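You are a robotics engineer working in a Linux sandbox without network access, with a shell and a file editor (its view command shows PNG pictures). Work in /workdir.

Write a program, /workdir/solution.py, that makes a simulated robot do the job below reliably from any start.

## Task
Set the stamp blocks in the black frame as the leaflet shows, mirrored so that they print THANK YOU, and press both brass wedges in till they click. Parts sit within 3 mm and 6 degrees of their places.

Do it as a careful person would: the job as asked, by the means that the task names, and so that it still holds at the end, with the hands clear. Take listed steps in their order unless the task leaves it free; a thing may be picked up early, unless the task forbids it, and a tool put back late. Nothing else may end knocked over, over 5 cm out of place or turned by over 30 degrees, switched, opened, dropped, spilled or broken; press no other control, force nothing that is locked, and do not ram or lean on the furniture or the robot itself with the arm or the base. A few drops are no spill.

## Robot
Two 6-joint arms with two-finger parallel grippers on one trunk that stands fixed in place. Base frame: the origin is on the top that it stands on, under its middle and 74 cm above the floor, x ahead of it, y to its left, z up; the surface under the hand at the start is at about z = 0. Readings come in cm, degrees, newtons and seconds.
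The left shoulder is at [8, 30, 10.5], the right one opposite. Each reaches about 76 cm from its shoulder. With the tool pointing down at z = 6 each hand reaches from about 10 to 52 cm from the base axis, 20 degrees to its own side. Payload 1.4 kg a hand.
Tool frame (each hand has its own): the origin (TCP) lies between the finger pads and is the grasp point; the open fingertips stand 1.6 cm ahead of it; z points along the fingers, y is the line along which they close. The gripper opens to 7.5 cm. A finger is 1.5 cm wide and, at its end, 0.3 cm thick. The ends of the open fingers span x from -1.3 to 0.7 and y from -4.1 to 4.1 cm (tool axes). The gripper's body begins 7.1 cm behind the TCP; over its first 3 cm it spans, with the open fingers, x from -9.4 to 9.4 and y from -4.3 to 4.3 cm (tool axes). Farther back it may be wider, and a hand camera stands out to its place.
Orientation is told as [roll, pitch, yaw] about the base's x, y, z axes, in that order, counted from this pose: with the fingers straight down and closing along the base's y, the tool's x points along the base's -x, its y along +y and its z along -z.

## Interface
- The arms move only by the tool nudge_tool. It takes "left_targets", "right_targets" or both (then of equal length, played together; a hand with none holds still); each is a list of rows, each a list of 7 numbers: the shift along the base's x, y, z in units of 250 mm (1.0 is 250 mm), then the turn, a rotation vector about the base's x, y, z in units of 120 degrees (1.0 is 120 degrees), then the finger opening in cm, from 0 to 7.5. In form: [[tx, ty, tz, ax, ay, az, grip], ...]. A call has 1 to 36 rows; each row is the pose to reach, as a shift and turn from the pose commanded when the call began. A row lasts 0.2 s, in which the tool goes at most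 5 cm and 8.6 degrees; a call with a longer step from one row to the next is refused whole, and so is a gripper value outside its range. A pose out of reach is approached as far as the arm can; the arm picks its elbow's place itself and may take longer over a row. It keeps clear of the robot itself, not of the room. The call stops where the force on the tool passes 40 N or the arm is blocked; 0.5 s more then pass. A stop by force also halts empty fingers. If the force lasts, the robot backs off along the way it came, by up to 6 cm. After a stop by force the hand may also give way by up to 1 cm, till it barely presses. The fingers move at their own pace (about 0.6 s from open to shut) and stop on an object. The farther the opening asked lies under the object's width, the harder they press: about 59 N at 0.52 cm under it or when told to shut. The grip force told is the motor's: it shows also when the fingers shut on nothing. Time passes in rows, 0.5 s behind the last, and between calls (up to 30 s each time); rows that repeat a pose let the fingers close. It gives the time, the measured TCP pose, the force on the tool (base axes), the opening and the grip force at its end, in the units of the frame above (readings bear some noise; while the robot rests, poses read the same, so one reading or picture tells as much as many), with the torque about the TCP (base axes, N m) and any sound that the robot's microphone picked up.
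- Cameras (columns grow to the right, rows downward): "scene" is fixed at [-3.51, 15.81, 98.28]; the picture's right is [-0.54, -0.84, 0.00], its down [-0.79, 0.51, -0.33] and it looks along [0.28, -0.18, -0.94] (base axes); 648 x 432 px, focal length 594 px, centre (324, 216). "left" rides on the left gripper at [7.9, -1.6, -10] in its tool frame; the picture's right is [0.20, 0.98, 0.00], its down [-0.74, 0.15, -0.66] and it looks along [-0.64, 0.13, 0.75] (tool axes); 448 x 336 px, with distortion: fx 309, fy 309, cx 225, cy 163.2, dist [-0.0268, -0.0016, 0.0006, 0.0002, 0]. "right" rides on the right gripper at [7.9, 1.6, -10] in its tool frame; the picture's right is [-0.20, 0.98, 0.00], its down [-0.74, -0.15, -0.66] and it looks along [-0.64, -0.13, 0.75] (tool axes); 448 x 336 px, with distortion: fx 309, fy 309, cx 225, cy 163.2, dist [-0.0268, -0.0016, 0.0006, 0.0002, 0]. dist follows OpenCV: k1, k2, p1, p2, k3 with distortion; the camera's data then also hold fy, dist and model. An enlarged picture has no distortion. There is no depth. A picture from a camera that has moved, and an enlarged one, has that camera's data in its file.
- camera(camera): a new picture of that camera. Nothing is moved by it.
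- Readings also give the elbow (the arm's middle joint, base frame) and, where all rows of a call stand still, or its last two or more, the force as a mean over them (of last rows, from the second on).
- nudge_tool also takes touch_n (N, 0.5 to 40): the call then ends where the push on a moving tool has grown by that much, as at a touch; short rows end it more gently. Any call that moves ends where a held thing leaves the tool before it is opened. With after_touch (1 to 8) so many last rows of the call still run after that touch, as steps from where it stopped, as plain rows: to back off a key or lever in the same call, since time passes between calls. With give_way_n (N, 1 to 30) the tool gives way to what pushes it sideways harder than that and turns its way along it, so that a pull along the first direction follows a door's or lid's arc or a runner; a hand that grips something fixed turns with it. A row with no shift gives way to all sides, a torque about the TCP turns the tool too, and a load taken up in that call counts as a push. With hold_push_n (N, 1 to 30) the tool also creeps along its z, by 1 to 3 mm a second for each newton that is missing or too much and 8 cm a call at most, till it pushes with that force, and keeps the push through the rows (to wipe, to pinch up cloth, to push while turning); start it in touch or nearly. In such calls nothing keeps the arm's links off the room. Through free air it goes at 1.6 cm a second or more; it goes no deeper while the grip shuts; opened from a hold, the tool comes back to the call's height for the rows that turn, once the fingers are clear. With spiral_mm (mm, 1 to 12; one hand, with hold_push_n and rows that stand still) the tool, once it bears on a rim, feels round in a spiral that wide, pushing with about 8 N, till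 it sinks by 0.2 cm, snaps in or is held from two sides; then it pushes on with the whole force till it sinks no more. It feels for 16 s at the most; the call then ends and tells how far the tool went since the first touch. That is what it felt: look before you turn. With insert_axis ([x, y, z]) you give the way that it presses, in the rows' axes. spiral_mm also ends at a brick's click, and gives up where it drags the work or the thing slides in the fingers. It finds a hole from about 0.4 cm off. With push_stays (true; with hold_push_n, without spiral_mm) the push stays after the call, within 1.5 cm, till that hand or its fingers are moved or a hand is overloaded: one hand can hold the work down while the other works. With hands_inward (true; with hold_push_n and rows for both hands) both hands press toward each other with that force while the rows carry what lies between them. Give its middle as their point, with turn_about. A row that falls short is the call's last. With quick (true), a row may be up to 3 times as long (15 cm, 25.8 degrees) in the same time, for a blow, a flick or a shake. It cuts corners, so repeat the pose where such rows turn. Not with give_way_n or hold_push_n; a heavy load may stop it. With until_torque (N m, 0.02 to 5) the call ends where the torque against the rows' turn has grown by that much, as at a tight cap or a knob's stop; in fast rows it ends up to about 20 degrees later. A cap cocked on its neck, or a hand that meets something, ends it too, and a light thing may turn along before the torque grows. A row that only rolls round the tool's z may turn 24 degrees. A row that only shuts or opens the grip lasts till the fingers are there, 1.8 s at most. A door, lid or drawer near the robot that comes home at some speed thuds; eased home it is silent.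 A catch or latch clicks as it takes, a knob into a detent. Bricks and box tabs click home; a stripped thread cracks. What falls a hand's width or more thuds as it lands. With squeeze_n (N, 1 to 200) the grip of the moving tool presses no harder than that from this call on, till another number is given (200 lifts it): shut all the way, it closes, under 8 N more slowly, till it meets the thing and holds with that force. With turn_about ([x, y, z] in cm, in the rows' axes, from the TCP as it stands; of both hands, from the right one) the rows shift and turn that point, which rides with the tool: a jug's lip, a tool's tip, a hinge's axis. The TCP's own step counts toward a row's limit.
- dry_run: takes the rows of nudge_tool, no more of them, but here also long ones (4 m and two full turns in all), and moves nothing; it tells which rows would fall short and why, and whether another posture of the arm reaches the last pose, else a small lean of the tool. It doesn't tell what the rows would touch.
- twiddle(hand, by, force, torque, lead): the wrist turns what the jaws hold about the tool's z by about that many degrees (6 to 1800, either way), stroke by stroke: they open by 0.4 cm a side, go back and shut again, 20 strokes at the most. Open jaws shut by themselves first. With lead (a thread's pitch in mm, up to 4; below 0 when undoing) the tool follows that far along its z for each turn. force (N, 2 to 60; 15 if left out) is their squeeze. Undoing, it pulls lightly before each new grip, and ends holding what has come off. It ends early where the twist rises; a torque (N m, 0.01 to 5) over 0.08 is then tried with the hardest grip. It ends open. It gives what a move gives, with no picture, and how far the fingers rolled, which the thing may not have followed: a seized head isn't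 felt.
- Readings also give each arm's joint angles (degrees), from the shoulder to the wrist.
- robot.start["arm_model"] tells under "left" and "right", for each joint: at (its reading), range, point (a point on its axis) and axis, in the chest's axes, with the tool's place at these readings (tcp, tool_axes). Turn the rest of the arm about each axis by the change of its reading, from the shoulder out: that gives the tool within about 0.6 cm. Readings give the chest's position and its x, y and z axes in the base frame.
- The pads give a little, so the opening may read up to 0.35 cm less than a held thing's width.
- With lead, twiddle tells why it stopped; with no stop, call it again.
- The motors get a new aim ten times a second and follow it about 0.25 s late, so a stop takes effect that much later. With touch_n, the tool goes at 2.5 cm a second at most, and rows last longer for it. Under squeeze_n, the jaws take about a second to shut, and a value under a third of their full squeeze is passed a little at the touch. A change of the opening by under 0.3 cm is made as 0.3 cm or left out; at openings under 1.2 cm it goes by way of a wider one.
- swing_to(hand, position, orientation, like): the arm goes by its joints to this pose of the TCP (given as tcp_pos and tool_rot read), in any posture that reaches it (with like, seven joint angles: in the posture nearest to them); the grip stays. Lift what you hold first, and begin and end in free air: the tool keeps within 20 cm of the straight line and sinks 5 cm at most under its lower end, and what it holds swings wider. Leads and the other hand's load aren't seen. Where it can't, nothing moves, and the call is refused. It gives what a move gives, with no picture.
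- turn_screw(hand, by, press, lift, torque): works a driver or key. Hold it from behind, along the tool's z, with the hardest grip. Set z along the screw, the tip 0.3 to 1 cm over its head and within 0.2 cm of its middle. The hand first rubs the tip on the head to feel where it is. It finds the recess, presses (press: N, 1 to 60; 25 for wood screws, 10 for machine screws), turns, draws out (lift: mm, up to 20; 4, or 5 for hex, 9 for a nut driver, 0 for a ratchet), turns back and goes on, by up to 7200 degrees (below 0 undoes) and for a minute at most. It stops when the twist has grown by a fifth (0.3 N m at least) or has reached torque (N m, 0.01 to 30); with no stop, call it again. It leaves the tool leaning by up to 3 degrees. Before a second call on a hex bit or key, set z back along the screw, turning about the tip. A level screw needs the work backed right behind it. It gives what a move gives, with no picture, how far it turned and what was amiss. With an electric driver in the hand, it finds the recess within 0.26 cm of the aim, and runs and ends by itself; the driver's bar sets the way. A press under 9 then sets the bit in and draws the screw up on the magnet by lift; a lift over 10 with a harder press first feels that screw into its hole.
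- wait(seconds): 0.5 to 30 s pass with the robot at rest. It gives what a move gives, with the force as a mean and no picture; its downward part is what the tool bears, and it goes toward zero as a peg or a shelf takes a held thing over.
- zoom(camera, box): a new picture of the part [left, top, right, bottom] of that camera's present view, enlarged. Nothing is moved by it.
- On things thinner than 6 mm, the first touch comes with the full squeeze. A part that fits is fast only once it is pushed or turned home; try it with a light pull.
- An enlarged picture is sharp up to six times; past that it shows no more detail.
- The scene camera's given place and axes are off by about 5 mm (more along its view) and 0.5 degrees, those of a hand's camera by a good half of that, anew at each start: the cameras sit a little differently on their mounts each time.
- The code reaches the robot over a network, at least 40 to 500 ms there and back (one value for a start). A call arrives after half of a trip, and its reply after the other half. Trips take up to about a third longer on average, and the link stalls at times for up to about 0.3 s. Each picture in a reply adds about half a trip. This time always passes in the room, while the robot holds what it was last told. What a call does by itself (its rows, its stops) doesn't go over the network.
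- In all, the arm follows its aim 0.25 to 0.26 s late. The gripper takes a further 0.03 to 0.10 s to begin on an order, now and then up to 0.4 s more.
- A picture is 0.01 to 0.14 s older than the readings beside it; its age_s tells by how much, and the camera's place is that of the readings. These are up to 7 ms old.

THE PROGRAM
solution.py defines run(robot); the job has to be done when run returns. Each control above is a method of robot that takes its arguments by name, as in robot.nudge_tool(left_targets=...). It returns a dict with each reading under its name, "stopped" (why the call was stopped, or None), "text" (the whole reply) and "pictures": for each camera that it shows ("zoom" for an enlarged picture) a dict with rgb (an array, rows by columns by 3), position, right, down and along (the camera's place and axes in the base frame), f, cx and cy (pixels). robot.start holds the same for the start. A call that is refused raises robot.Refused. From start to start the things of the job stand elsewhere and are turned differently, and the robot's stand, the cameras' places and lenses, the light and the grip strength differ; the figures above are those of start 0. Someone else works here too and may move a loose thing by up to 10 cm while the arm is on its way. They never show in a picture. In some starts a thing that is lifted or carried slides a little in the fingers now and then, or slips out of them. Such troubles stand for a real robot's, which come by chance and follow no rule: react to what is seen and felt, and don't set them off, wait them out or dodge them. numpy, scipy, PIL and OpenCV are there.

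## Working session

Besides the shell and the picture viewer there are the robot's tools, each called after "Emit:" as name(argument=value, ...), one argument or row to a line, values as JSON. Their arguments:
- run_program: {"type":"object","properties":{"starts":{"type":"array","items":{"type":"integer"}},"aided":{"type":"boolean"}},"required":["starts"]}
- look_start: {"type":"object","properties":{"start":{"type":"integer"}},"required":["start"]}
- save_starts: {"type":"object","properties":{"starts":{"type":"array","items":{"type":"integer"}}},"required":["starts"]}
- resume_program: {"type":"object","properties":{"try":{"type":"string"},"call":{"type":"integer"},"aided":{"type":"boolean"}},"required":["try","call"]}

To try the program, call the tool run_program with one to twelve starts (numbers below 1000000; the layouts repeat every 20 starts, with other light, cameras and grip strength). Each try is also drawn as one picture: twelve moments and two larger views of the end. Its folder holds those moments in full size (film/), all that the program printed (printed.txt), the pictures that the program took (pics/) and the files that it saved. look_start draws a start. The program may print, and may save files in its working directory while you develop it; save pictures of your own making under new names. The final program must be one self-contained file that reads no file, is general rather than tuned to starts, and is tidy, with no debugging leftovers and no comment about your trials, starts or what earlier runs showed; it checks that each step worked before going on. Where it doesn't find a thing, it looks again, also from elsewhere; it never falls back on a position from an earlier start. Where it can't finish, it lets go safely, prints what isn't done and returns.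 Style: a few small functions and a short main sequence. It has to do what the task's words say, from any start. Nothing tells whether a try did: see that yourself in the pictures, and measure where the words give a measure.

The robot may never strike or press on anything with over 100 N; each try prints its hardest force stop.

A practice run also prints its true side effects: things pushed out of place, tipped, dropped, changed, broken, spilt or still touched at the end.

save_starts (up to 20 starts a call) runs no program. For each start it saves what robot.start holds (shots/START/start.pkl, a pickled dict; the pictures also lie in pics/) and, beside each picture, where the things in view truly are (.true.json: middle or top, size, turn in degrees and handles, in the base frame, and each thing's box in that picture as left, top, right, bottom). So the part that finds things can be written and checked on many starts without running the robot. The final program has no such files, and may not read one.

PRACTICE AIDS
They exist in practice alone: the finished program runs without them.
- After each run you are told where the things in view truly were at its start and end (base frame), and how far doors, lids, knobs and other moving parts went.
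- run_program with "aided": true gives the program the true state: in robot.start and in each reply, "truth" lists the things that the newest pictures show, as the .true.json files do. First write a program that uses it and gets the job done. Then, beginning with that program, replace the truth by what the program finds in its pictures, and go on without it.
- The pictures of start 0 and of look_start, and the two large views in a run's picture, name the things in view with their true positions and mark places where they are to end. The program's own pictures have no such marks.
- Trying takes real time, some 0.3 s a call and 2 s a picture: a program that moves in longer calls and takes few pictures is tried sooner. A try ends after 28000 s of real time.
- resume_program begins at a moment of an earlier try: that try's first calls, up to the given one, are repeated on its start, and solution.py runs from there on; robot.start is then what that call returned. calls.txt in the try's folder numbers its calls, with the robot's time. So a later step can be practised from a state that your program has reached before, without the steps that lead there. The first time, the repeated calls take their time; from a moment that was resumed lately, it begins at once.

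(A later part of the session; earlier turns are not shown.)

```bash
cd /workdir; sed -n 128,171p dev/src/c_view.py; sed -n 1,68p dev/src/d_parts.py; cat dev/src/e_room.py
```

```text
        pulls = across - Z * (ways * across).sum(1, keepdims=True) / ways[:, 2:]
        slopes = np.c_[pulls, np.radians(np.cross(marks - camera[:3, 3], pulls))]
        trust = weights * (apart < reach) / (depths * norm(pulls, axis=1) * (1 + (errors / scale) ** 2)) ** 2
        firmness = slopes.T * trust @ slopes + 5e-6 * (trust.sum() + 1e-9) * np.eye(6)
        camera = stepped(camera, -np.linalg.solve(firmness, slopes.T @ (trust * errors)))
    good = np.abs(errors) < .06
    return camera, marks, good, inv(firmness) * trust.sum() * .0025 ** 2


def locate_camera(view, mat, doubt):
    """The camera's pose and its covariance by the mat's grid, or None where that isn't clear."""
    expected = inv(mat) @ view.pose
    rays, planes, strength = grid_marks(view)
    steep = (unit(rays) @ view.pose[2, :3]).clip(None, 0) ** 2 * view.focal / expected[2, 3] > 6
    if steep.sum() < 300:
        return None
    rays, strength = rays[steep], strength[steep]
    camera, across, straight = square_up(expected, planes[steep], strength.clip(0, .04))
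    if straight.sum() < 250:
        return None
    rays, across, strength = rays[straight], across[straight], strength[straight]
    camera, marks, good, spread = fit_grid(camera, rays, across, strength.clip(0, .04))
    if good.mean() < .7:
        return None

    # Which line is which follows from the bold fifth lines, the mat's rim and the expected pose.
    marks, across = marks[good], across[good]
    boldness = np.log(strength[good] * norm(marks - camera[:3, 3], axis=1))
    blue, warm = ((view.rays(np.argwhere(mask[::5, ::5])[:, ::-1] * 5.0) @ camera[:3, :3].T) for mask in view.colours()[:2])
    blue, warm = (camera[:2, 3] + (ways[:, :2] * camera[2, 3] / -ways[:, 2:])[ways[:, 2] < -.4] for ways in (blue, warm))
    shifts = lattice(np.arange(-5, 6), np.arange(-5, 6))[:, None]
    bold = np.round(((marks[:, :2] + shifts + GRID) * across[:, :2]).sum(-1)) % 5 == 0
    strays = ((np.abs(blue + shifts) > MAT[:2] + .2).any(-1).sum(1) + (np.abs(warm + shifts) < MAT[:2] - .2).all(-1).sum(1) / 3
              + (np.abs(marks[:, :2] + shifts) > GRID + .2).any(-1).sum(1) / 3)
    cameras = mat @ pose(shifts[:, 0] @ np.eye(3)[:2]) @ camera
    off = between(view.pose, cameras)[:, :2]
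    score = (150 * (bold * (boldness - boldness.mean())).mean(1) - strays / 8
             - 5 * np.log(1 + (off @ inv(doubt[:2, :2] + .02 * np.eye(2)) * off).sum(1) / 8))
    if np.diff(np.sort(score)[-2:])[0] < 4:
        return None
    axes = np.kron(np.eye(2), mat[:3, :3])
    return cameras[score.argmax()], axes @ spread @ axes.T + np.diag([.015] * 3 + [.05] * 3) ** 2


# ---------------------------------------------------------------- shapes and their edges

class Shape:
    """Short pieces of a thing's rounded edges, from rows of (start, end, one face's normal, the other's)."""

    def __init__(self, half, radius, edges):
        self.half, self.radius = np.array(half), radius
        self.corners = lattice(*[(-1, 1)] * 3) * self.half
        pieces = []
        for start, end, first, second in edges:
            length = norm(end - start) - .3
            count = max(0, int(np.ceil(length / .55)))
            tangent, inward = unit(end - start), -(first + second) / (1 + first @ second)
            pieces += [(start + tangent * (.15 + length * (k + .5) / count) + radius * inward,
                        tangent * length / count / 2, first, second) for k in range(count)]
        self.middles, self.halves, self.first, self.second = np.swapaxes(pieces, 0, 1)

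    def edges(self, frames, eye):
        """Middles, half lengths and weights of the pieces as this eye sees them; hidden ones weigh nothing."""
        toward = unit(carried(inv(frames), eye[None]) - self.middles)
        facing = np.stack([(toward * self.first).sum(-1), (toward * self.second).sum(-1)])
        ridge, rim = unit(self.first + self.second), unit(np.cross(self.halves, toward))
        outward = np.where(facing.min(0)[..., None] > 0, ridge, rim * np.sign((rim * ridge).sum(-1, keepdims=True)))
        weights = np.where(facing.min(0) > 0, (facing.min(0) * 3).clip(0, .6), facing.max(0) > 0)
        return (carried(frames, self.middles + self.radius * outward), self.halves @ np.swapaxes(frames[..., :3, :3], -1, -2),
                weights * norm(np.cross(self.halves, toward), axis=-1))


def loop(points, normal):
    """The edges round a face whose corners are given counterclockwise."""
    return [(start, end, normal, unit(np.cross(end - start, normal))) for start, end in zip(points, np.roll(points, -1, 0))]


def rectangle(x, y, z, half_x, half_y):
    return np.array([(x + half_x * a, y + half_y * b, z) for a, b in ((1, 1), (-1, 1), (-1, -1), (1, -1))])


def prism(side, half_y):
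    """The edges of a solid with this outline in x and z."""
    outline = np.array([(x, 0, z) for x, z in side])
    front, back = loop(outline - half_y * Y, -Y), loop(outline[::-1] + half_y * Y, Y)
    ribs = [(edge[0], edge[0] + 2 * half_y * Y, edge[3], before[3]) for edge, before in zip(front, front[-1:] + front)]
    return front + back + ribs


CHANNEL, CHANNEL_Y = np.array([4.75, 1.065]), (2.15, -2.15)
BLOCK = Shape((.8, 1, 1.2), .09, prism([(.8, -1.2), (.8, 1.2), (-.8, 1.2), (-.8, -1.2)], 1))
WEDGE = Shape((.65, .99, 1.15), .05,
              prism([(.5, -1.15), (.65, -.99), (.65, 1.15), (-.65, 1.15), (-.65, -.48), (-.32, -1.15)], .99))
FRAME = Shape((6.27, 4.77, 1), .05, prism([(6.27, -1), (6.27, 1), (-6.27, 1), (-6.27, -1)], 4.77)
              + [edge for y in CHANNEL_Y for outline in (rectangle(0, y, 1, *CHANNEL)[::-1], rectangle(5.5, y, 1.13, .35, .7))
                 for edge in loop(outline, Z)])
FLIPS = np.array([turn(X, 0), turn(Z, 180), turn(X, 180), turn(Y, 180)])
RIM = 80
RESTS = np.array([turn(X, 0), turn(Y, 90), turn(X, 90)])


def edge_steps(view, points, halves, reach):
    """How sharply the picture changes across edge pieces, from 0 to 1, at offsets up to reach."""
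    pixels = view.pixels(points)
    along = view.pixels(points + halves) - pixels
    normals = unit(along) @ [[0, 1], [-1, 0]]
    scale = view.focal / norm(points - view.eye, axis=1).mean()
    offsets = np.arange(-int(reach * scale + 10), int(reach * scale + 11))
    spots = pixels[:, None, None] + normals[:, None, None] * offsets[:, None, None] + along[:, None, None] * np.linspace(-1, 1, 13)[:, None]
    slopes = ndimage.gaussian_filter1d(sample(view.tones, spots).mean(2), 1.3, axis=1, order=1)
    steps = norm(slopes - ndimage.median_filter(slopes, (1, 17, 1), mode='mirror'), axis=-1)
    steps *= (1 - sample(view.on_mat, spots[:, :, 6])) * sample(view.free, spots).min(2)
# ---------------------------------------------------------------- what is in the way

LEAFLET_LEAN = 34
TIP = 1.6


def finger_balls():
    balls = []
    for z in (1.42, .95, .4, -.3, -1.2, -2.4, -4.2):
        radius = np.interp(z, (-5.5, -1, 0, TIP), (1.5, .55, .37, .16))
        back = np.interp(z, (-5.5, -2.9, 0, TIP), (-9, -4.6, -2, -.55))
        balls += [(x, radius + .04 * (TIP - z), z, radius) for x in np.linspace(back + 1.3 * radius, .7 - radius, 3)]
    return np.array(balls)


FINGER = finger_balls()
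PALM = np.array([(x, y, -7.7, 1.6) for x in (-8.2, -4.4, -.7) for y in (-3.2, 0, 3.2)]
                + [(-4.4, 0, -11.5, 3.4), (-4.4, 0, -17, 4.8), (4, 0, -11.7, 2), (8.7, 1.2, -11, 2), (8.7, -1.2, -11, 2)])
ARM_BASE = [(pose([0, 0, 3]), (3.2, 3.2, 3)), (pose([2, 0, 10.5]), (3.2, 4.6, 3.4))]
FOREARM_BALLS = np.array([(0, 0, 0, 4.5), (0, 0, -7, 4), (0, 0, -14, 4)])


def box_gap(points, frame, half):
    beyond = np.abs((points - frame[:3, 3]) @ frame[:3, :3]) - half
    return norm(beyond.clip(0), axis=-1) + beyond.max(-1).clip(None, 0)


def clearance(tools, balls, boxes, most):
    """The least gap between the balls at each tool pose and the table or any box, up to most."""
    centres, radii = carried(tools, balls[:, :3]), balls[:, 3]
    gaps = np.minimum((centres[..., 2] - radii).min(-1), most)
    middles, reach = centres.mean(-2), (norm(balls[:, :3] - balls[:, :3].mean(0), axis=1) + radii).max()
    for frame, half in boxes:
        near = box_gap(middles, frame, half) < reach + gaps
        gaps[near] = np.minimum(gaps[near], (box_gap(centres[near], frame, half) - radii).min(-1))
    return gaps


def hand_gaps(tools, opening, boxes, most):
    """The same for both fingers and for the rest of the hand, which is given more room."""
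    fingers = [clearance(tools @ pose(np.multiply.outer(opening / 2 * side, Y)), FINGER * [1, side, 1, 1], boxes, most) for side in (1, -1)]
    return np.min(fingers + [clearance(tools, PALM, boxes, most + .3) - .3], 0)


class Room:
    """What is known of the table: the mat, the frame, the leaflet and the parts."""

    def __init__(self, mat):
        self.mat, self.frame, self.leaflet = mat, None, None
        self.parts, self.views, self.busy, self.lost_at = [], [], None, None

    def boxes(self, arm, but=None):
        """Everything that this arm has to keep off, as poses and half sizes."""
        boxes = [(self.mat @ pose(-MAT[2] * Z), MAT), (pose([0, 0, 40]), (4.5, 4.5, 40)), (pose(), (6, 6, 3)),
                 (pose([18, -36 * arm.side, 25]), (20, 11, 25)), (pose([30, 60 * arm.side, 0]), (60, 5, 90))]
        foot, width = (self.mat @ pose([0, MAT[1], -MAT[2]]), 60) if self.leaflet is None else (self.leaflet, 23)
        boxes.append((foot @ turn(X, -LEAFLET_LEAN) @ pose([0, 5, 14]), (width, 5, 19)))
        return boxes + ([] if self.frame is None else [(self.frame, FRAME.half)]) + self.solids(but)

    def solids(self, but=None):
        return [(part.pose, part.shape.half) for part in self.parts if part is not but]

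    def forget(self, part):
        self.parts, self.lost_at = [other for other in self.parts if other is not part], part.place

    def colours(self, points):
        """How blue, how warm and how colourless the pictures so far show these points."""
        total = sum(sample(np.dstack(view.colours()).astype(np.float32), view.pixels(points)) for view in self.views)
        return total / (total.sum(-1, keepdims=True) + .1)

    def find_frame(self):
        """The frame's middle, with x along the rows toward the brass marks."""
        top = MAT[2] + 2 * FRAME.half[2]
        pattern = [(0, 0, *FRAME.half[:2], 2), (0, 0, *FRAME.half[:2] + 2, -1)]
        found = self.mat @ pose((top - MAT[2]) * Z)
        for reach, turns in (((22, 22), np.arange(-90, 90, 6)), ((10, 9), np.arange(-4, 4.1))):
            found = find_pattern(lambda points: self.colours(points) @ [-1, -1, 1], pattern, found, reach, turns)
        marks = self.colours(carried(found @ FLIPS[:2], lattice((5.2, 5.5, 5.8), CHANNEL_Y, [0])))[..., 1].sum(1)
        self.frame = found @ FLIPS[marks.argmax()] @ pose(-FRAME.half[2] * Z)

    def find_leaflet(self):
        """The middle of the leaflet's foot, with x along it."""
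        pattern = [(0, 3, 21, 3, 1), (0, -2, 21, 2, -1), (24, 1, 3, 2, -1), (-24, 1, 3, 2, -1)]
        self.leaflet = find_pattern(lambda points: self.colours(points) @ [-1, -1, 1], pattern,
                                    self.mat @ pose([0, MAT[1] + 7, -MAT[2]]), (50, 20), np.arange(-30, 31, 2))

    def height(self, points):
        """Of the table or the mat under these points."""
        return MAT[2] * (np.abs(carried(inv(self.mat), points)[..., :2]) < MAT[:2]).all(-1)
```

```bash
cd /workdir; cat dev/src/f_arm.py dev/src/g_scan.py
```

```text
# ---------------------------------------------------------------- moving and looking

OPEN = 7.5
CHANCE = np.random.default_rng(0)


class Arm:
    """One arm. Poses given to it and told by it are true ones, not those of its readings."""

    def __init__(self, robot, name, room):
        self.robot, self.name, self.room = robot, name, room
        self.side = 1 if name == 'left' else -1
        self.foot = pose([*robot.start['arm_model'][name]['point'][0][:2], 0])
        self.lens = View(robot.start['pictures'][name])
        self.mount = inv(self.read(robot.start)) @ self.lens.pose
        self.calibration = Calibration(self.foot, self.mount)
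        self.grip, self.load, self.hold, self.doubts = OPEN, None, None, 0
        self.note(robot.start)

    def read(self, reply):
        axes = Rotation.from_euler('xyz', reply[self.name + '_tool_rot'], degrees=True).as_matrix()
        return pose(reply[self.name + '_tcp_pos'], axes) @ DOWN

    def note(self, reply):
        self.reply, self.opening = reply, reply[self.name + '_opening']
        self.note_pose(self.read(reply))

    def note_pose(self, reading):
        self.reading, self.joints = reading, backward(inv(self.foot) @ reading)
        self.calibration.moved(self.joints)
        if self.load:
            self.load.pose = self.tool @ self.hold

    @property
    def tool(self):
        return self.calibration.tool(self.joints)

    def send(self, readings, **options):
        """Runs through these poses, given as the readings would tell them."""
        steps = between(self.reading, np.array(readings)) / np.repeat([25, 120], 3)
        rows = np.c_[steps, np.full(len(steps), self.grip)].tolist()
        self.note(self.robot.nudge_tool(**{self.name + '_targets': rows}, **options))

        self.grip = opening
        self.send([self.reading])

    def readings_for(self, tools):
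        joints = self.calibration.joints_for(tools)
        if joint_room(joints).min() < -2:
            raise Trouble('a pose is out of reach')
        return self.foot @ forward(joints)[0]

    def go(self, tool):
        joints = self.calibration.joints_for(tool)
        if joint_room(joints) < -2:
            raise Trouble('a pose is out of reach')
        self.travel(joints)

    def follow(self, path, pace):
        """Runs along closely spaced readings, easing in and out; pace is the share of the top speed."""
        steps = between(path[:-1], path[1:])
        way = np.r_[0, np.maximum(norm(steps[:, :3], axis=1) / 4, norm(steps[:, 3:], axis=1) / 7).cumsum()] / pace
        marks = way[-1] * np.sin(np.linspace(0, np.pi / 2, int(way[-1] * np.pi / 2) + 2)[1:]) ** 2
        rows = path[np.r_[np.searchsorted(way, marks[:-1]), -1, -1]]
        for piece in np.array_split(rows, len(rows) // 24 + 1):
            self.send(piece)
            if self.reply['stopped']:
                raise Trouble('the hand was stopped')

    def reach(self, tool, within=.3):
        """Goes straight to a pose close by and corrects till it is within so many centimetres."""
        for _ in range(5):
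            step = between(self.reading, self.readings_for(tool))
            self.follow(stepped(self.reading, np.linspace(0, 1, 100)[:, None] * step), .3)
            error = between(self.tool, tool)
            if max(norm(error[:3]), norm(error[3:]) / 10) < within:
                return

    def gaps(self, joints):
        """How far hand, load and forearm keep off everything, and above low things, at these joint readings."""
        tools, links = forward(joints + self.calibration.state[2])
        foot, opening = stepped(self.foot, self.calibration.state[0]), self.opening if self.load else OPEN
        boxes = self.room.boxes(self, self.load) + [(pose(), (99, 99, 2))]
        wrists = links[..., 3, :, :] @ turn(Y, 180 - FOREARM_BEND - joints[..., 3])
        gaps = [hand_gaps(foot @ tools, opening, boxes, 3), clearance(foot @ wrists, FOREARM_BALLS, boxes, 3),
                hand_gaps(inv(links[..., 0, :, :]) @ tools, opening, ARM_BASE, 3)]
        return np.min(gaps + ([clearance(foot @ tools @ self.hold, np.array([[0, 0, 0, 1.7]]), boxes, 3)] if self.load else []), 0)

    def travel(self, joints):
        """Goes to these joint readings in an arc through free air, once the other arm is parked."""
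        if self.room.busy not in (None, self):
            self.room.busy.park()
        self.room.busy = self

        def paths(bends, count):
            shares = np.linspace(0, 1, count)[:, None, None]
            return self.joints + shares * (joints - self.joints) + np.sin(np.pi * shares) ** .6 * bends

        span = min(1, np.abs(joints - self.joints).max() / 25)
        need = self.gaps(np.array([self.joints, joints])) - .3
        need = np.minimum(need + span * np.c_[0:8:25j, 8:0:25j], 2.2).min(1)[:, None]
        bends = np.outer([0, 4, 8, 13], [0, -span, 0, 0, 0, 0])
        for spread in (3, 6, 12, 24, None):
            tried = paths(bends, 25)
            spare = np.minimum(self.gaps(tried) - need, joint_room(tried) + 2).min(0).clip(None, 0)
            if spare.max() == 0 or spread is None:
                break
            bends = bends[spare.argmax()] + spread * CHANCE.normal(size=(100, 6)) * np.linspace(0, 1, 100)[:, None]
        if spare.max() < -1.5:
            raise Trouble('there is no free way')
        self.follow(self.foot @ forward(paths(bends[spare.argmax()], 1000)[:, 0])[0], 1)

    def park(self):
        self.go(pose([25, 39 * self.side, 10.5]) @ DOWN)
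        self.room.busy = None

    def masked(self, view):
        """Marks the fingers in a picture from this hand."""
        finger = np.r_[FINGER, [(-.6, 2.2, -5.6, 1.4)]] + [0, self.opening / 2, 0, 0]
        for balls in (finger, finger * [1, -1, 1, 1], np.array([(-.8, y, z, 1.5) for y in (-6, 6) for z in (-7.5, -9)])):
            rims = (balls[:, None, :3] + (balls[:, None, 3:] + .06) * unit(lattice(*[(-1, 0, 1)] * 3))).reshape(-1, 3)
            corners = view.pixels(carried(self.tool, rims)).clip(-9999, 9999).astype(np.int32)
            cv2.fillConvexPoly(view.free, cv2.convexHull(corners), 0)
        return view

    def picture(self, points=None):
        """A picture without distortion: of the whole view, or enlarged round these points."""
        size = self.lens.size
        box = np.r_[0, 0, size]
        if points is not None:
            self.lens.pose = self.calibration.camera(self.joints)
            pixels = self.lens.pixels(points)
            extent = size * np.clip((np.ptp(pixels, axis=0) / size).max(), 1 / 6, 1)
            corner = np.clip((pixels.min(0) + pixels.max(0) - extent) / 2, 0, size - extent)
            box = np.r_[corner, corner + extent]
        view = View(self.robot.zoom(camera=self.name, box=[int(side) for side in box])['pictures']['zoom'])
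        self.note_pose(view.pose @ inv(self.mount))
        view.pose = self.calibration.camera(self.joints)
        return self.masked(view)

    def close_up(self, place):
        across = self.calibration.camera(self.joints)[:3, :2].T
        return self.picture(place + 2.6 * np.r_[across, -across])

    def look(self):
        """A picture of the whole view, which also corrects the calibration; None if its pose is unsure."""
        view = self.picture()
        seen = locate_camera(view, self.room.mat, self.calibration.doubt())
        if seen is not None:
            self.doubts = 0 if self.calibration.learn(*seen) else self.doubts + 1
            if self.doubts > 1:
                self.calibration = Calibration(self.foot, self.mount)
                self.calibration.moved(self.joints)
                self.calibration.learn(*seen)
        view.pose = self.calibration.camera(self.joints)
        return view if np.trace(self.calibration.doubt()[:3, :3]) < .5 ** 2 else None

    def viewpoints(self):
        """Some joint readings at which the camera looks down from free air, and its poses there."""
        joints = CHANCE.uniform([-105, -25, 45, 145, -40, -112], [35, 65, 160, 215, 40, 112], (16000, 6))
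        joints[:, 0] *= self.side
        joints[:, 3] -= joints[:, 1] + joints[:, 2]
        joints = joints[joint_room(joints) > 4]
        cameras = self.calibration.camera(joints)
        tips = carried(cameras @ inv(self.mount), TIP * Z[None])[:, 0]
        good = (cameras[:, 2, 2] < -.6) & (cameras[:, 2, 3] < 29) & (tips[:, 2] > 7)
        good[good] = self.gaps(joints[good]) >= 2.2
        return joints[good], cameras[good]

    def sights(self, cameras, points):
        """How well cameras at these poses would show each point, from 0 to 1."""
        self.lens.pose, self.lens.free[:] = self.calibration.camera(self.joints), 0
        self.lens.free[25:-25, 25:-25] = 1
        local = carried(inv(cameras), points)
        distance = norm(local, axis=-1)
        steep = (cameras[:, None, 2, 3] - points[:, 2]) / distance
        return self.masked(self.lens).shows(carried(self.lens.pose, local)) * (distance < 36) * ((steep - .4) * 5).clip(0, 1)


# ---------------------------------------------------------------- finding the parts

CELLS = lattice(np.arange(4, 54, 2.), np.arange(-40, 41, 2.), [.5])


def measure(arm, place, known=None):
    """Looks closely at a place and gives the part there, brought up to date, or None."""
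    room, view = arm.room, arm.close_up(place)
    hiders = room.solids(but=known)
    merit, share, shape, found = find_part(view, room, place, hiders, known)
    if merit < .55 or share < .65 or any(part.seated and norm(part.place - found[:3, 3]) < 1.2 for part in room.parts):
        return None
    there = [part for part in room.parts if norm(part.place - found[:3, 3]) < 1.2 or part is known]
    part = next((part for part in there if part.shape is shape), None) or Part(shape, found)
    part.seen_at(view, found, hiders)
    stale = there + [other for other in room.parts if shape is BLOCK and part.name and other.name == part.name and not other.seated]
    room.parts = [other for other in room.parts if other not in stale] + [part]
    return part


def scan(arm):
    """Looks round from where the hand is, notes new parts and looks again at doubtful ones."""
    view = arm.look()
    if view is not None:
        for part in list(arm.room.parts):
            if not part.sure and part is not arm.load and arm.sights(view.pose[None], part.place[None]) * part.novelty(view.eye[None]) > .25:
                measure(arm, part.place, part)
        for place in spots(view, arm.room):
            measure(arm, place)
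    return view


def survey(arms, done, near=None):
    """Looks over the table with both hands, first near a place if one is given, until done() or all is seen."""
    room = arms[0].room
    wanted = np.ones(len(CELLS)) if near is None else .3 + 4 * (norm(CELLS - near, axis=1) < 13)
    on_mat = room.height(CELLS) > 0
    for arm in sorted(arms, key=lambda arm: arm is not room.busy):
        own = (CELLS[:, 1] * arm.side > -1) | (arm is not room.busy)
        for _ in range(11):
            joints, cameras = arm.viewpoints()
            sights = arm.sights(cameras, CELLS)
            gains, grid = sights @ (wanted * own), sights @ on_mat
            settled_in = np.trace(arm.calibration.covariance[12:18, 12:18]) < 1.5
            best = (gains * (np.clip(grid / 20, .6, 1) if settled_in else np.clip(grid / 60, .1, 1))
                    / (1 + np.abs(joints - arm.joints).max(1) / 200)).argmax()
            if done() or gains[best] < 8:
                break
            arm.grip = OPEN
            arm.travel(joints[best])
            view = scan(arm)
            if view is not None:
                room.views.append(view)
                bare = sample(np.float32(~view.colours()[2]), view.pixels(CELLS))
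                wanted *= 1 - arm.sights(view.pose[None], CELLS)[0] * (.6 + .4 * bare)


def look_at(arms, place, worth):
    """Brings a hand's camera to where it shows a place well; worth rates the camera's places."""
    options = []
    for arm in arms:
        joints, cameras = arm.viewpoints()
        eyes = cameras[:, :3, 3]
        merits = (arm.sights(cameras, place + lattice(*[(-1.5, 1.5)] * 2, [0])).min(1) * worth(eyes) / (15 + norm(eyes - place, axis=1))
                  / (1 + np.abs(joints - arm.joints).max(1) / 300) * (1 if arm is arm.room.busy else .7))
        options.append((merits.max(), arm, joints[merits.argmax()]))
    _, arm, joints = max(options, key=lambda option: option[0])
    arm.grip = OPEN
    arm.travel(joints)
    return arm


def examine(arms, part):
    """Looks at a doubtful part from up to three new sides; forgets it if it isn't there."""
    room, misses = arms[0].room, 0
    for _ in range(3):
        if part.sure or part not in room.parts:
            return
        arm = look_at(arms, part.place, part.novelty)
        arm.look()
        if measure(arm, part.place, part) is None:
            misses += 1
            part.seen_from = np.r_[part.seen_from, unit(carried(inv(part.pose), arm.calibration.camera(arm.joints)[None, :3, 3]))]
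            if misses > 1:
                room.forget(part)


def measure_frame(arm, view):
    """Corrects the frame's pose by a picture; tells whether it showed enough."""
    room = arm.room
    found, _, share = fit(view, FRAME, room.frame, np.diag([.5, .5, .02, .1, .1, 3]) ** 2, .4, room.solids())
    if share > .3:
        change = stepped(room.frame, between(room.frame, found) * [1, 1, 0, 0, 0, 1]) @ inv(room.frame)
        room.frame = change @ room.frame
        for part in room.parts:
            part.pose = change @ part.pose if part.seated else part.pose
    return share > .3
```

```bash
cd /workdir; cat dev/src/h_plan.py dev/src/i_work.py dev/src/j_main.py; cat dev/dbg.py dev/x_dbg.py dev/build.py
```

```text
# ---------------------------------------------------------------- planning grips and stops

HOVER = 4.0
PLAY = 1.1
STOP_COST = 2.5


class Slot:
    """The place of one part in the frame."""

    def __init__(self, room, row, index):
        self.room, self.name = room, ROWS[row][index]
        x, half = 1.6 * index - CHANNEL[0], (WEDGE if self.name == 'wedge' else BLOCK).half
        self.local = pose([x + half[0] + .01 * index, CHANNEL_Y[row], half[2]])

    @property
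    def pose(self):
        return self.room.frame @ self.local

    def takes(self, part):
        return part.sure and part.name == self.name


def grips(shape):
    """Tool poses in a part's axes, and what each costs for the little that its pads cover."""
    closings = np.array([turn(Z, 0), turn(Z, 180), turn(Z, 90), turn(Z, -90), turn(X, 90), turn(X, -90)])
    leans = np.r_[0:360:15, 37.5:360:90, 52.5:360:90]
    axes = (closings[:, None] @ turn(Y, leans) @ DOWN).reshape(-1, 4, 4)
    middles = np.clip(-np.multiply.outer([0, .6, 1.3], axes[:, :3, 2]), .32 - shape.half, shape.half - .32)
    tools = (pose(middles) @ axes @ pose([-.07, 0, .5 - TIP])).reshape(-1, 4, 4)
    x, z = lattice(np.arange(-3, .7, .1), np.arange(-1.5, TIP, .1)).T
    pad = np.c_[x, 0 * x, z][x > -.55 - .9 * (TIP - z)]
    covered = (np.abs(carried(tools, pad)) < shape.half).all(-1).sum(1) * .01
    return tools[covered > .6], 1 / covered[covered > .6]


GRIPS = {shape: grips(shape) for shape in (BLOCK, WEDGE)}


def width(shape, grip):
    return 2 * np.abs(grip[..., :3, 1]) @ shape.half


def backed_off(tools, distance=HOVER):
    return pose(distance * unit(Z - tools[..., :3, 2])) @ tools


def strain(arm, part, frames, grip, more_boxes=()):
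    """What it costs to hold a part at these poses by these grips; infinite where that can't be done."""
    tools, least = frames @ grip, .12 if len(grip) > 1 else 0
    lean = np.degrees(np.arccos(np.clip(-tools[..., 2, 2], -1, 1)))
    cost, ok = (lean / 45) ** 2, lean < 56
    if ok.any():
        joints = arm.calibration.joints_for(np.array([tools[ok], backed_off(tools[ok])]), rough=True)
        room_left = joint_room(joints).min(0)
        cost[ok] += 4 * (1 - room_left.clip(0, 18) / 18) ** 2
        ok[ok] = room_left > 3
    if ok.any():
        opening = np.broadcast_to(width(part.shape, grip) + PLAY, ok.shape)[ok]
        base = stepped(arm.foot, arm.calibration.state[0]) @ turn(Z, joints[0, room_left > 3, 0])
        gaps = np.minimum(hand_gaps(tools[ok], opening, arm.room.boxes(arm, part) + list(more_boxes), .5),
                          hand_gaps(inv(base) @ tools[ok], opening, ARM_BASE, .5))
        cost[ok] += .08 / gaps.clip(.05)
        ok[ok] = gaps > least
    return np.where(ok, cost, np.inf)


def seating_strain(arm, part, slot, grip):
    """The same for a part in its slot, flipped as each of its twins; the fingers must not touch its neighbour."""
    neighbours = [(other.pose, other.shape.half + [-.15, .9, 0]) for other in arm.room.parts
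                  if other.seated and norm(other.place - slot.pose[:3, 3]) < 2.5]
    return np.where(np.abs(grip[:, 1, 1]) > .9, 1.5 * strain(arm, part, slot.pose @ part.twins[:, None], grip, neighbours), np.inf)


def stops(room, part):
    """Poses on free spots of the mat: upright or, for a part that isn't, also lying."""
    places = carried(room.mat, lattice(np.arange(-20, 20.1, 2), np.arange(-9, 9.1, 2), [1.2]))
    gaps = np.min([box_gap(places, *box) for box in room.solids(part) + [(room.frame, FRAME.half)]], 0)
    merits, chosen = gaps.clip(0, 4.5) - norm(places - (room.frame[:3, 3] + part.place) / 2, axis=1) / 20, []
    for _ in range(7):
        chosen.append(places[merits.argmax()])
        merits[norm(places - chosen[-1], axis=1) < 7] -= 3
    rests = [pose()] + ([turn(X, 90), turn(X, -90), turn(Y, 90), turn(Y, -90)] if part.pose[2, 2] < .8 else [])
    frames = (pose(np.array(chosen))[:, None, None] @ turn(Z, np.arange(0, 360, 30))[:, None] @ np.array(rests)).reshape(-1, 4, 4)
    frames[:, 2, 3] = MAT[2] + np.abs(frames[:, 2, :3]) @ part.shape.half
    return frames


def onward(arms, part, slot, frames):
    """What it costs to get a part into its slot by way of a stop: from each of these, and held by each arm and grip."""
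    tools, weakness = GRIPS[part.shape]
    table = np.array([strain(arm, part, frames[:, None], tools) for arm in arms])
    direct, held = np.array([seating_strain(arm, part, slot, tools).min(0) for arm in arms]), np.inf
    for _ in range(4):
        resting = STOP_COST + (table + (weakness + np.minimum(direct, held))[:, None]).min((0, 2))
        held = (table + resting[:, None]).min(1)
    return resting, held


def choose_grip(arms, part, slot):
    """The arm and the tool pose with which to take a part for the cheapest way to its slot."""
    tools, weakness = GRIPS[part.shape]
    here = np.array([weakness + strain(arm, part, part.pose, tools)
                     + norm(between(arm.tool, backed_off(part.pose @ tools)) / np.repeat([5, 30], 3), axis=1).clip(0, .6)
                     for arm in arms])
    rest = np.array([seating_strain(arm, part, slot, tools).min(0) + (0 if slot.takes(part) else np.inf) for arm in arms])
    if (here + rest).min() > here.min() + STOP_COST + 1:
        rest = np.minimum(rest, onward(arms, part, slot, stops(arms[0].room, part))[1])
    side, best = np.unravel_index((here + rest).argmin(), here.shape)
    if np.isinf((here + rest).min()):
        raise Trouble('there is no room for the fingers')
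    return arms[side], part.pose @ tools[best]


def choose_place(arms, arm, slot):
    """The stop at which to set down the part in the hand, or None if it can go straight to its slot."""
    part, grip = arm.load, inv(arm.hold)[None]
    direct = seating_strain(arm, part, slot, grip)[:, 0] + (0 if slot.takes(part) else np.inf)
    if direct.min() > STOP_COST + 1:
        frames = stops(arm.room, part)
        total = strain(arm, part, frames, grip) + onward(arms, part, slot, frames)[0]
        if total.min() < direct.min():
            return frames[total.argmin()]
    if np.isinf(direct.min()):
        raise Trouble('the part cannot be set down')
    return None


# ---------------------------------------------------------------- handling

def locate(arms, name):
    """The loose part of this name, or else one that has to be stood up before it can be read."""
    room = arms[0].room

    def loose(wanted):
        return [part for part in room.parts if part.name == wanted and not part.seated]

    if not loose(name) + loose(None):
        survey(arms, lambda: loose(name), room.lost_at)
    for part in loose(name) + loose(None):
        examine(arms, part)
        if part in loose(name) + loose(None):
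            return part
    raise Trouble('it was not found')


def take(arms, part, slot):
    """Hovers over a part till a close look bears out the plan, then grips and lifts it. Gives the arm."""
    looked = None
    for _ in range(5):
        arm, tool = choose_grip(arms, part, slot)
        step = between(arm.tool, backed_off(tool))
        if looked is arm and norm(step[:3]) < 1.2 and norm(step[3:]) < 10:
            break
        arm.grip, looked = OPEN, arm
        arm.go(backed_off(tool))
        scan(arm)
        if measure(arm, part.place, part) is not part:
            arm.room.forget(part)
            raise Trouble('the part is not where it was')
        if part.name not in (slot.name, None):
            raise Trouble('this is another block')
    else:
        raise Trouble('the part cannot be made out')
    planned = inv(tool) @ part.pose
    arm.set_grip(width(part.shape, inv(planned)) + PLAY)
    arm.reach(backed_off(tool, 2))
    arm.reach(tool, .1)
    arm.hold = stepped(planned, between(planned, inv(arm.tool) @ part.pose) * [1, 0, 1, 0, 1, 0])
    arm.set_grip(0)
    arm.load = part
    arm.reach(backed_off(tool), 1)
    feel_load(arm)
    return arm


def feel_load(arm):
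    """Checks by the finger opening that the part is in the hand."""
    if not -.5 < arm.opening - width(arm.load.shape, inv(arm.hold)) < .3:
        if arm.opening < .7:
            arm.room.forget(arm.load)
            arm.load = None
        raise Trouble('the part is not held as it should be')


def see_load(arm):
    """Measures how the part sits between the fingers."""
    feel_load(arm)
    part, view = arm.load, arm.close_up(arm.load.place)
    axes = np.kron(np.eye(2), arm.tool[:3, :3])
    spread = axes @ np.diag([.2, .08, .2, 1, 5, 1]) ** 2 @ axes.T
    found, support, share = fit(view, part.shape, part.pose, spread, .25)
    arm.hold = inv(arm.tool) @ found
    return support, share


def release(arm):
    part, tool = arm.load, arm.tool
    arm.load = None
    arm.set_grip(width(part.shape, inv(arm.hold)) + PLAY)
    arm.reach(backed_off(tool), 1)


def put_down(arm, stop):
    """Sets the part in the hand down at a stop and looks at it there."""
    part = arm.load
    arm.go(backed_off(stop @ inv(arm.hold)))
    scan(arm)
    see_load(arm)
    arm.reach(pose(.6 * Z) @ stop @ inv(arm.hold))
    arm.reach(stop @ inv(arm.hold), .08)
    release(arm)
    part.seen_from = part.seen_from[:0]
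    measure(arm, part.place, part)


def seat(arm, slot):
    """Lowers the part in the hand into its channel, one edge first, and slides it up to its neighbour."""
    part = arm.load
    twin = part.twins[seating_strain(arm, part, slot, inv(arm.hold)[None]).argmin()]
    gap = .45 if part.shape is BLOCK else 0

    def tool(along, across, up, roll=0):
        return slot.pose @ pose([along, across, up]) @ turn(X, roll) @ twin @ inv(arm.hold)

    arm.go(tool(gap, 0, 3.8))
    measure_frame(arm, arm.look())
    see_load(arm)
    arm.reach(tool(gap, 0, 1.6, 8), .08)
    arm.reach(tool(gap, 0, .93, 8), 1)
    arm.reach(tool(gap, -.45, .9, 8), 1)
    arm.reach(tool(gap, -.15, .35, 3), 1)
    arm.reach(tool(gap, 0, .05), .15)
    if part.shape is BLOCK:
        arm.reach(tool(-.15, 0, .05), 1)
        arm.reach(tool(0, 0, .05), 1)
    else:
        for depth in (.3, .6, .9, 1.2, 1.5):
            arm.send([stepped(arm.reading, np.r_[0, 0, -.3, 0, 0, 0])] * 2)
            if 'click' in arm.reply['text']:
                break
        arm.reach(tool(0, 0, .05), 1)
    release(arm)
    part.pose, part.seated = slot.pose @ twin, True


def fill(arms, slot):
    """Gets the right part into a slot, starting over where a step fails."""
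    for _ in range(12):
        try:
            part = locate(arms, slot.name)
            arm = take(arms, part, slot)
            stop = choose_place(arms, arm, slot)
            if stop is None:
                return seat(arm, slot)
            put_down(arm, stop)
        except Trouble as trouble:
            print(slot.name + ':', trouble)
            if any(arm.load for arm in arms):
                raise
    raise Trouble('the ' + slot.name + ' could not be set')


def run(robot):
    room = Room(find_mat(View(robot.start['pictures']['scene'])))
    arms = [Arm(robot, name, room) for name in ('left', 'right')]
    try:
        for arm in arms:
            arm.park()
        room.views.append(View(robot.camera(camera='scene')['pictures']['scene']))
        survey(arms, lambda: False)
        room.find_frame()
        room.find_leaflet()
        for row, index in np.ndindex(2, 6):
            fill(arms, Slot(room, row, index))
        room.busy.park()
    except Trouble as trouble:
        print('Not done:', trouble)
# development logging only: wraps the solution's functions (exec'd into its namespace)
import time as _t, pickle as _p, functools as _f, traceback as _tb
np.set_printoptions(precision=2, suppress=True, linewidth=220)
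_S = dict(t=0, depth=0, truth=None, W=None, n=0, room=None, zooms=[], calls=0)
def _log(*a):
    with open('dbg.txt', 'a') as f: print('%4d %5.0f' % (_S['calls'], _S['t']), ' ' * _S['depth'], *a, file=f)
class _Robot:
    def __init__(s, r): s.r = r; s.start = r.start; s.Refused = r.Refused
    def __getattr__(s, n):
        def call(**k):
            x = getattr(s.r, n)(**k); _S['t'] = x.get('time_s', _S['t']); _S['calls'] += 1
            if x.get('truth') is not None and x.get('pictures'): _S['truth'] = x['truth']
            if x.get('stopped'): _log('STOPPED', x['stopped'])
            for line in x['text'].splitlines():
                if any(w in line.lower() for w in ('sound', 'click', 'thud', 'heard', 'short')): _log('TEXT', line[:200])
            return x
        return call
def _true(frame, name=('block', 'wedge')):
    if not _S['truth'] or _S['W'] is None: return ''
    T = [t for t in _S['truth'] if any(n in t['name'] for n in name)]
    if not T: return 'no truth'
    P = carried(_S['W'], np.array([t['centre'] for t in T], float)); i = norm(P - frame[:3, 3], axis=1).argmin(); t = T[i]
    F = inv(_S['W']) @ frame; c = F[:3, 3] + (.1 * F[:3, 2] if 'wedge' not in t['name'] else 0)
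    return 'err %s yaw %.0f/%s tilt %.0f/%s' % (c - t['centre'], np.degrees(np.arctan2(F[1, 0], F[0, 0])), t['yaw'], np.degrees(np.arccos(F[2, 2].clip(-1, 1))), t['tilt'])
def _save(view, items, tag):
    im = view.rgb.copy()
    for shape, T in items:
        p, h, w = shape.edges(T, view.eye)
        for a, b in zip(view.pixels((p - h * .5)[w > 0]), view.pixels((p + h * .5)[w > 0])):
            cv2.line(im, tuple(int(x) for x in (a * 16).clip(-1e5, 1e5)), tuple(int(x) for x in (b * 16).clip(-1e5, 1e5)), (255, 0, 0), 1, cv2.LINE_AA, 4)
    im[cv2.morphologyEx(view.free, cv2.MORPH_GRADIENT, np.ones((2, 2))) > 0] = (0, 160, 0)
    cv2.putText(im, '%d %s' % (_S['calls'], tag), (4, 16), 0, .5, (255, 255, 255), 1)
    cv2.imwrite('d%04d_%s.jpg' % (_S['calls'], tag.split()[0]), im[..., ::-1])
def _keep(kind, view, **k):
    with open('views.pkl', 'ab') as f:
        _p.dump(dict(kind=kind, call=_S['calls'], f=view.focal, c=view.centre, pose=view.pose, free=np.packbits(view.free), truth=_S['truth'], W=_S['W'],
                     png=cv2.imencode('.png', view.rgb)[1], **k), f)
def _wrap(owner, name, before=None, after=None):
    g = globals(); fn = getattr(owner, name) if owner else g.get(name)
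    if fn is None: return
    @_f.wraps(fn)
    def w(*a, **k):
        if before: before(*a, **k); _S['depth'] += 1
        try: r = fn(*a, **k)
        except Trouble as e:
            if not getattr(e, 'told', 0): e.told = 1; _log('TROUBLE in', name, e)
            raise
        finally:
            if before: _S['depth'] -= 1
        if after: after(r, *a, **k)
        return r
    setattr(owner, name, w) if owner else g.__setitem__(name, w)
def _ln(T): return 'lean %.0f' % (np.degrees(np.arccos(-T[2, 2].clip(-1, 1))) * np.sign(-T[2, 0]))
def _pt(p): return None if p is None else '%s%s %s up%s ev%s' % (p.name, '' if p.sure else '?', p.place, p.pose[2, :3].round(1), p.evidence.max(1))
def _a_pic(r, *a, **k): _S['view'] = r
_wrap(Arm, 'picture', None, _a_pic)
def _a_find(r, view, room, place, hiders, known=None):
    _S['found'] = r; _save(view, [(r[2], r[3])], 'm %.2f %.2f' % r[:2]); _keep('find', view, place=place, hiders=hiders, mat=room.mat, frame=room.frame, known=known and (known.shape is WEDGE, known.pose))
_wrap(None, 'find_part', None, _a_find)
_wrap(None, 'measure', None, lambda r, arm, place, known=None: _log('measure', 'known' if known else 'new', 'm %.2f sh %.2f' % _S['found'][:2], _pt(r) or place, _true(_S['found'][3])))
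def _a_look(r, arm):
    if r is None or arm.doubts: _log('look', arm.name, 'unsure' if r is None else '', 'doubts', arm.doubts)
_wrap(Arm, 'look', None, _a_look)
for _n in ('survey', 'examine', 'put_down', 'release', 'press', 'verify', 'recover'):
    _wrap(None, _n, lambda *a, _n=_n, **k: _log(_n, *[_pt(x) for x in a if isinstance(x, Part)]))
_wrap(None, 'fill', lambda arms, slot: _log('==== fill', slot.name, 'cpu %.0f' % _t.process_time()))
_wrap(None, 'take', lambda arms, part, slot: _log('take', _pt(part)), lambda r, *a: _log('taken', r.name, 'opening', r.opening))
_wrap(None, 'choose_grip', None, lambda r, arms, part, slot: _log('grip', r[0].name, _ln(r[1]), 'pad', carried(inv(part.pose) @ r[1], np.array([[.07, 0, 1.1]]))[0], 'axis', np.abs((inv(part.pose) @ r[1])[:3, 1]).argmax(), r[0].calibration.joints_for(r[1]).round()))
_wrap(None, 'choose_place', None, lambda r, arms, arm, slot: _log('place', 'slot' if r is None else (r[:3, 3], r[2, :3].round(), _ln(r @ inv(arm.hold)))))
def _b_seat(arm, slot): _S['slot'] = slot; _log('seat', arm.name, _ln(slot.pose @ inv(arm.hold)))
_wrap(None, 'seat', _b_seat, lambda r, *a: _S.pop('slot', 0))
def _b_load(arm): _S['hold'] = arm.hold; _S['pose0'] = arm.load.pose
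def _a_load(r, arm):
    _log('see_load', r and np.array(r), 'change', between(_S['hold'], arm.hold), _true(arm.tool @ arm.hold)); _save(_S['view'], [(arm.load.shape, arm.tool @ arm.hold)], 'load')
    _keep('load', _S['view'], tool=arm.tool, hold=_S['hold'], wedge=arm.load.shape is WEDGE, name=arm.load.name, opening=arm.opening)
_wrap(None, 'see_load', _b_load, _a_load)
def _a_frame(r, arm, view):
    _log('frame', r, (inv(_S['W']) @ arm.room.frame)[:3, 3] if _S['W'] is not None else arm.room.frame[:3, 3], _true(arm.room.frame, ('frame',))); _save(view, [(FRAME, arm.room.frame)], 'frame')
    _keep('frame', view, frame=arm.room.frame, hiders=arm.room.solids())
_wrap(None, 'measure_frame', None, _a_frame)
def _a_send(r, arm, readings, **k):
    if 'slot' in _S and arm.load:
        s = _S['slot'].pose; L = inv(s) @ arm.load.pose; e = between(arm.reading, readings[-1])
        L = L @ FLIPS[1] if L[0, 0] < 0 else L
        _log('at', between(pose(), L), 'short', e[:3] @ s[:3, :3], 'F', np.array(arm.reply[arm.name + '_contact_force']) @ s[:3, :3], len(readings))
_wrap(Arm, 'send', None, _a_send)
def _a_reach(r, arm, tool, within=.3):
    if within <= .1 and 'slot' not in _S: _log('reach', between(arm.tool, tool))
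_wrap(Arm, 'reach', None, _a_reach)
_run = run
def run(robot):
    r = _Robot(robot); tr = robot.start.get('truth')
    if tr:
        mc = [t for t in tr if t['name'] == 'craft mat'][0]['centre']
        _S['W'] = find_mat(View(robot.start['pictures']['scene'])) @ inv(pose([mc[0], mc[1], .6]) @ turn(Z, -90))
    try: _run(r)
    except Exception: _log(_tb.format_exc()); raise
    _log('end cpu %.0f' % _t.process_time())


exec(open('/workdir/dev/dbg.py').read())
import glob,sys
s=''.join(open(f).read() for f in sorted(glob.glob('/workdir/dev/src/*.py'))).rstrip()+'\n'
open('/workdir/dev/sol.py','w').write(s)
if len(sys.argv)>1: open('/workdir/solution.py','w').write(s+(open(sys.argv[1]).read() if sys.argv[1]!='final' else ''))
```

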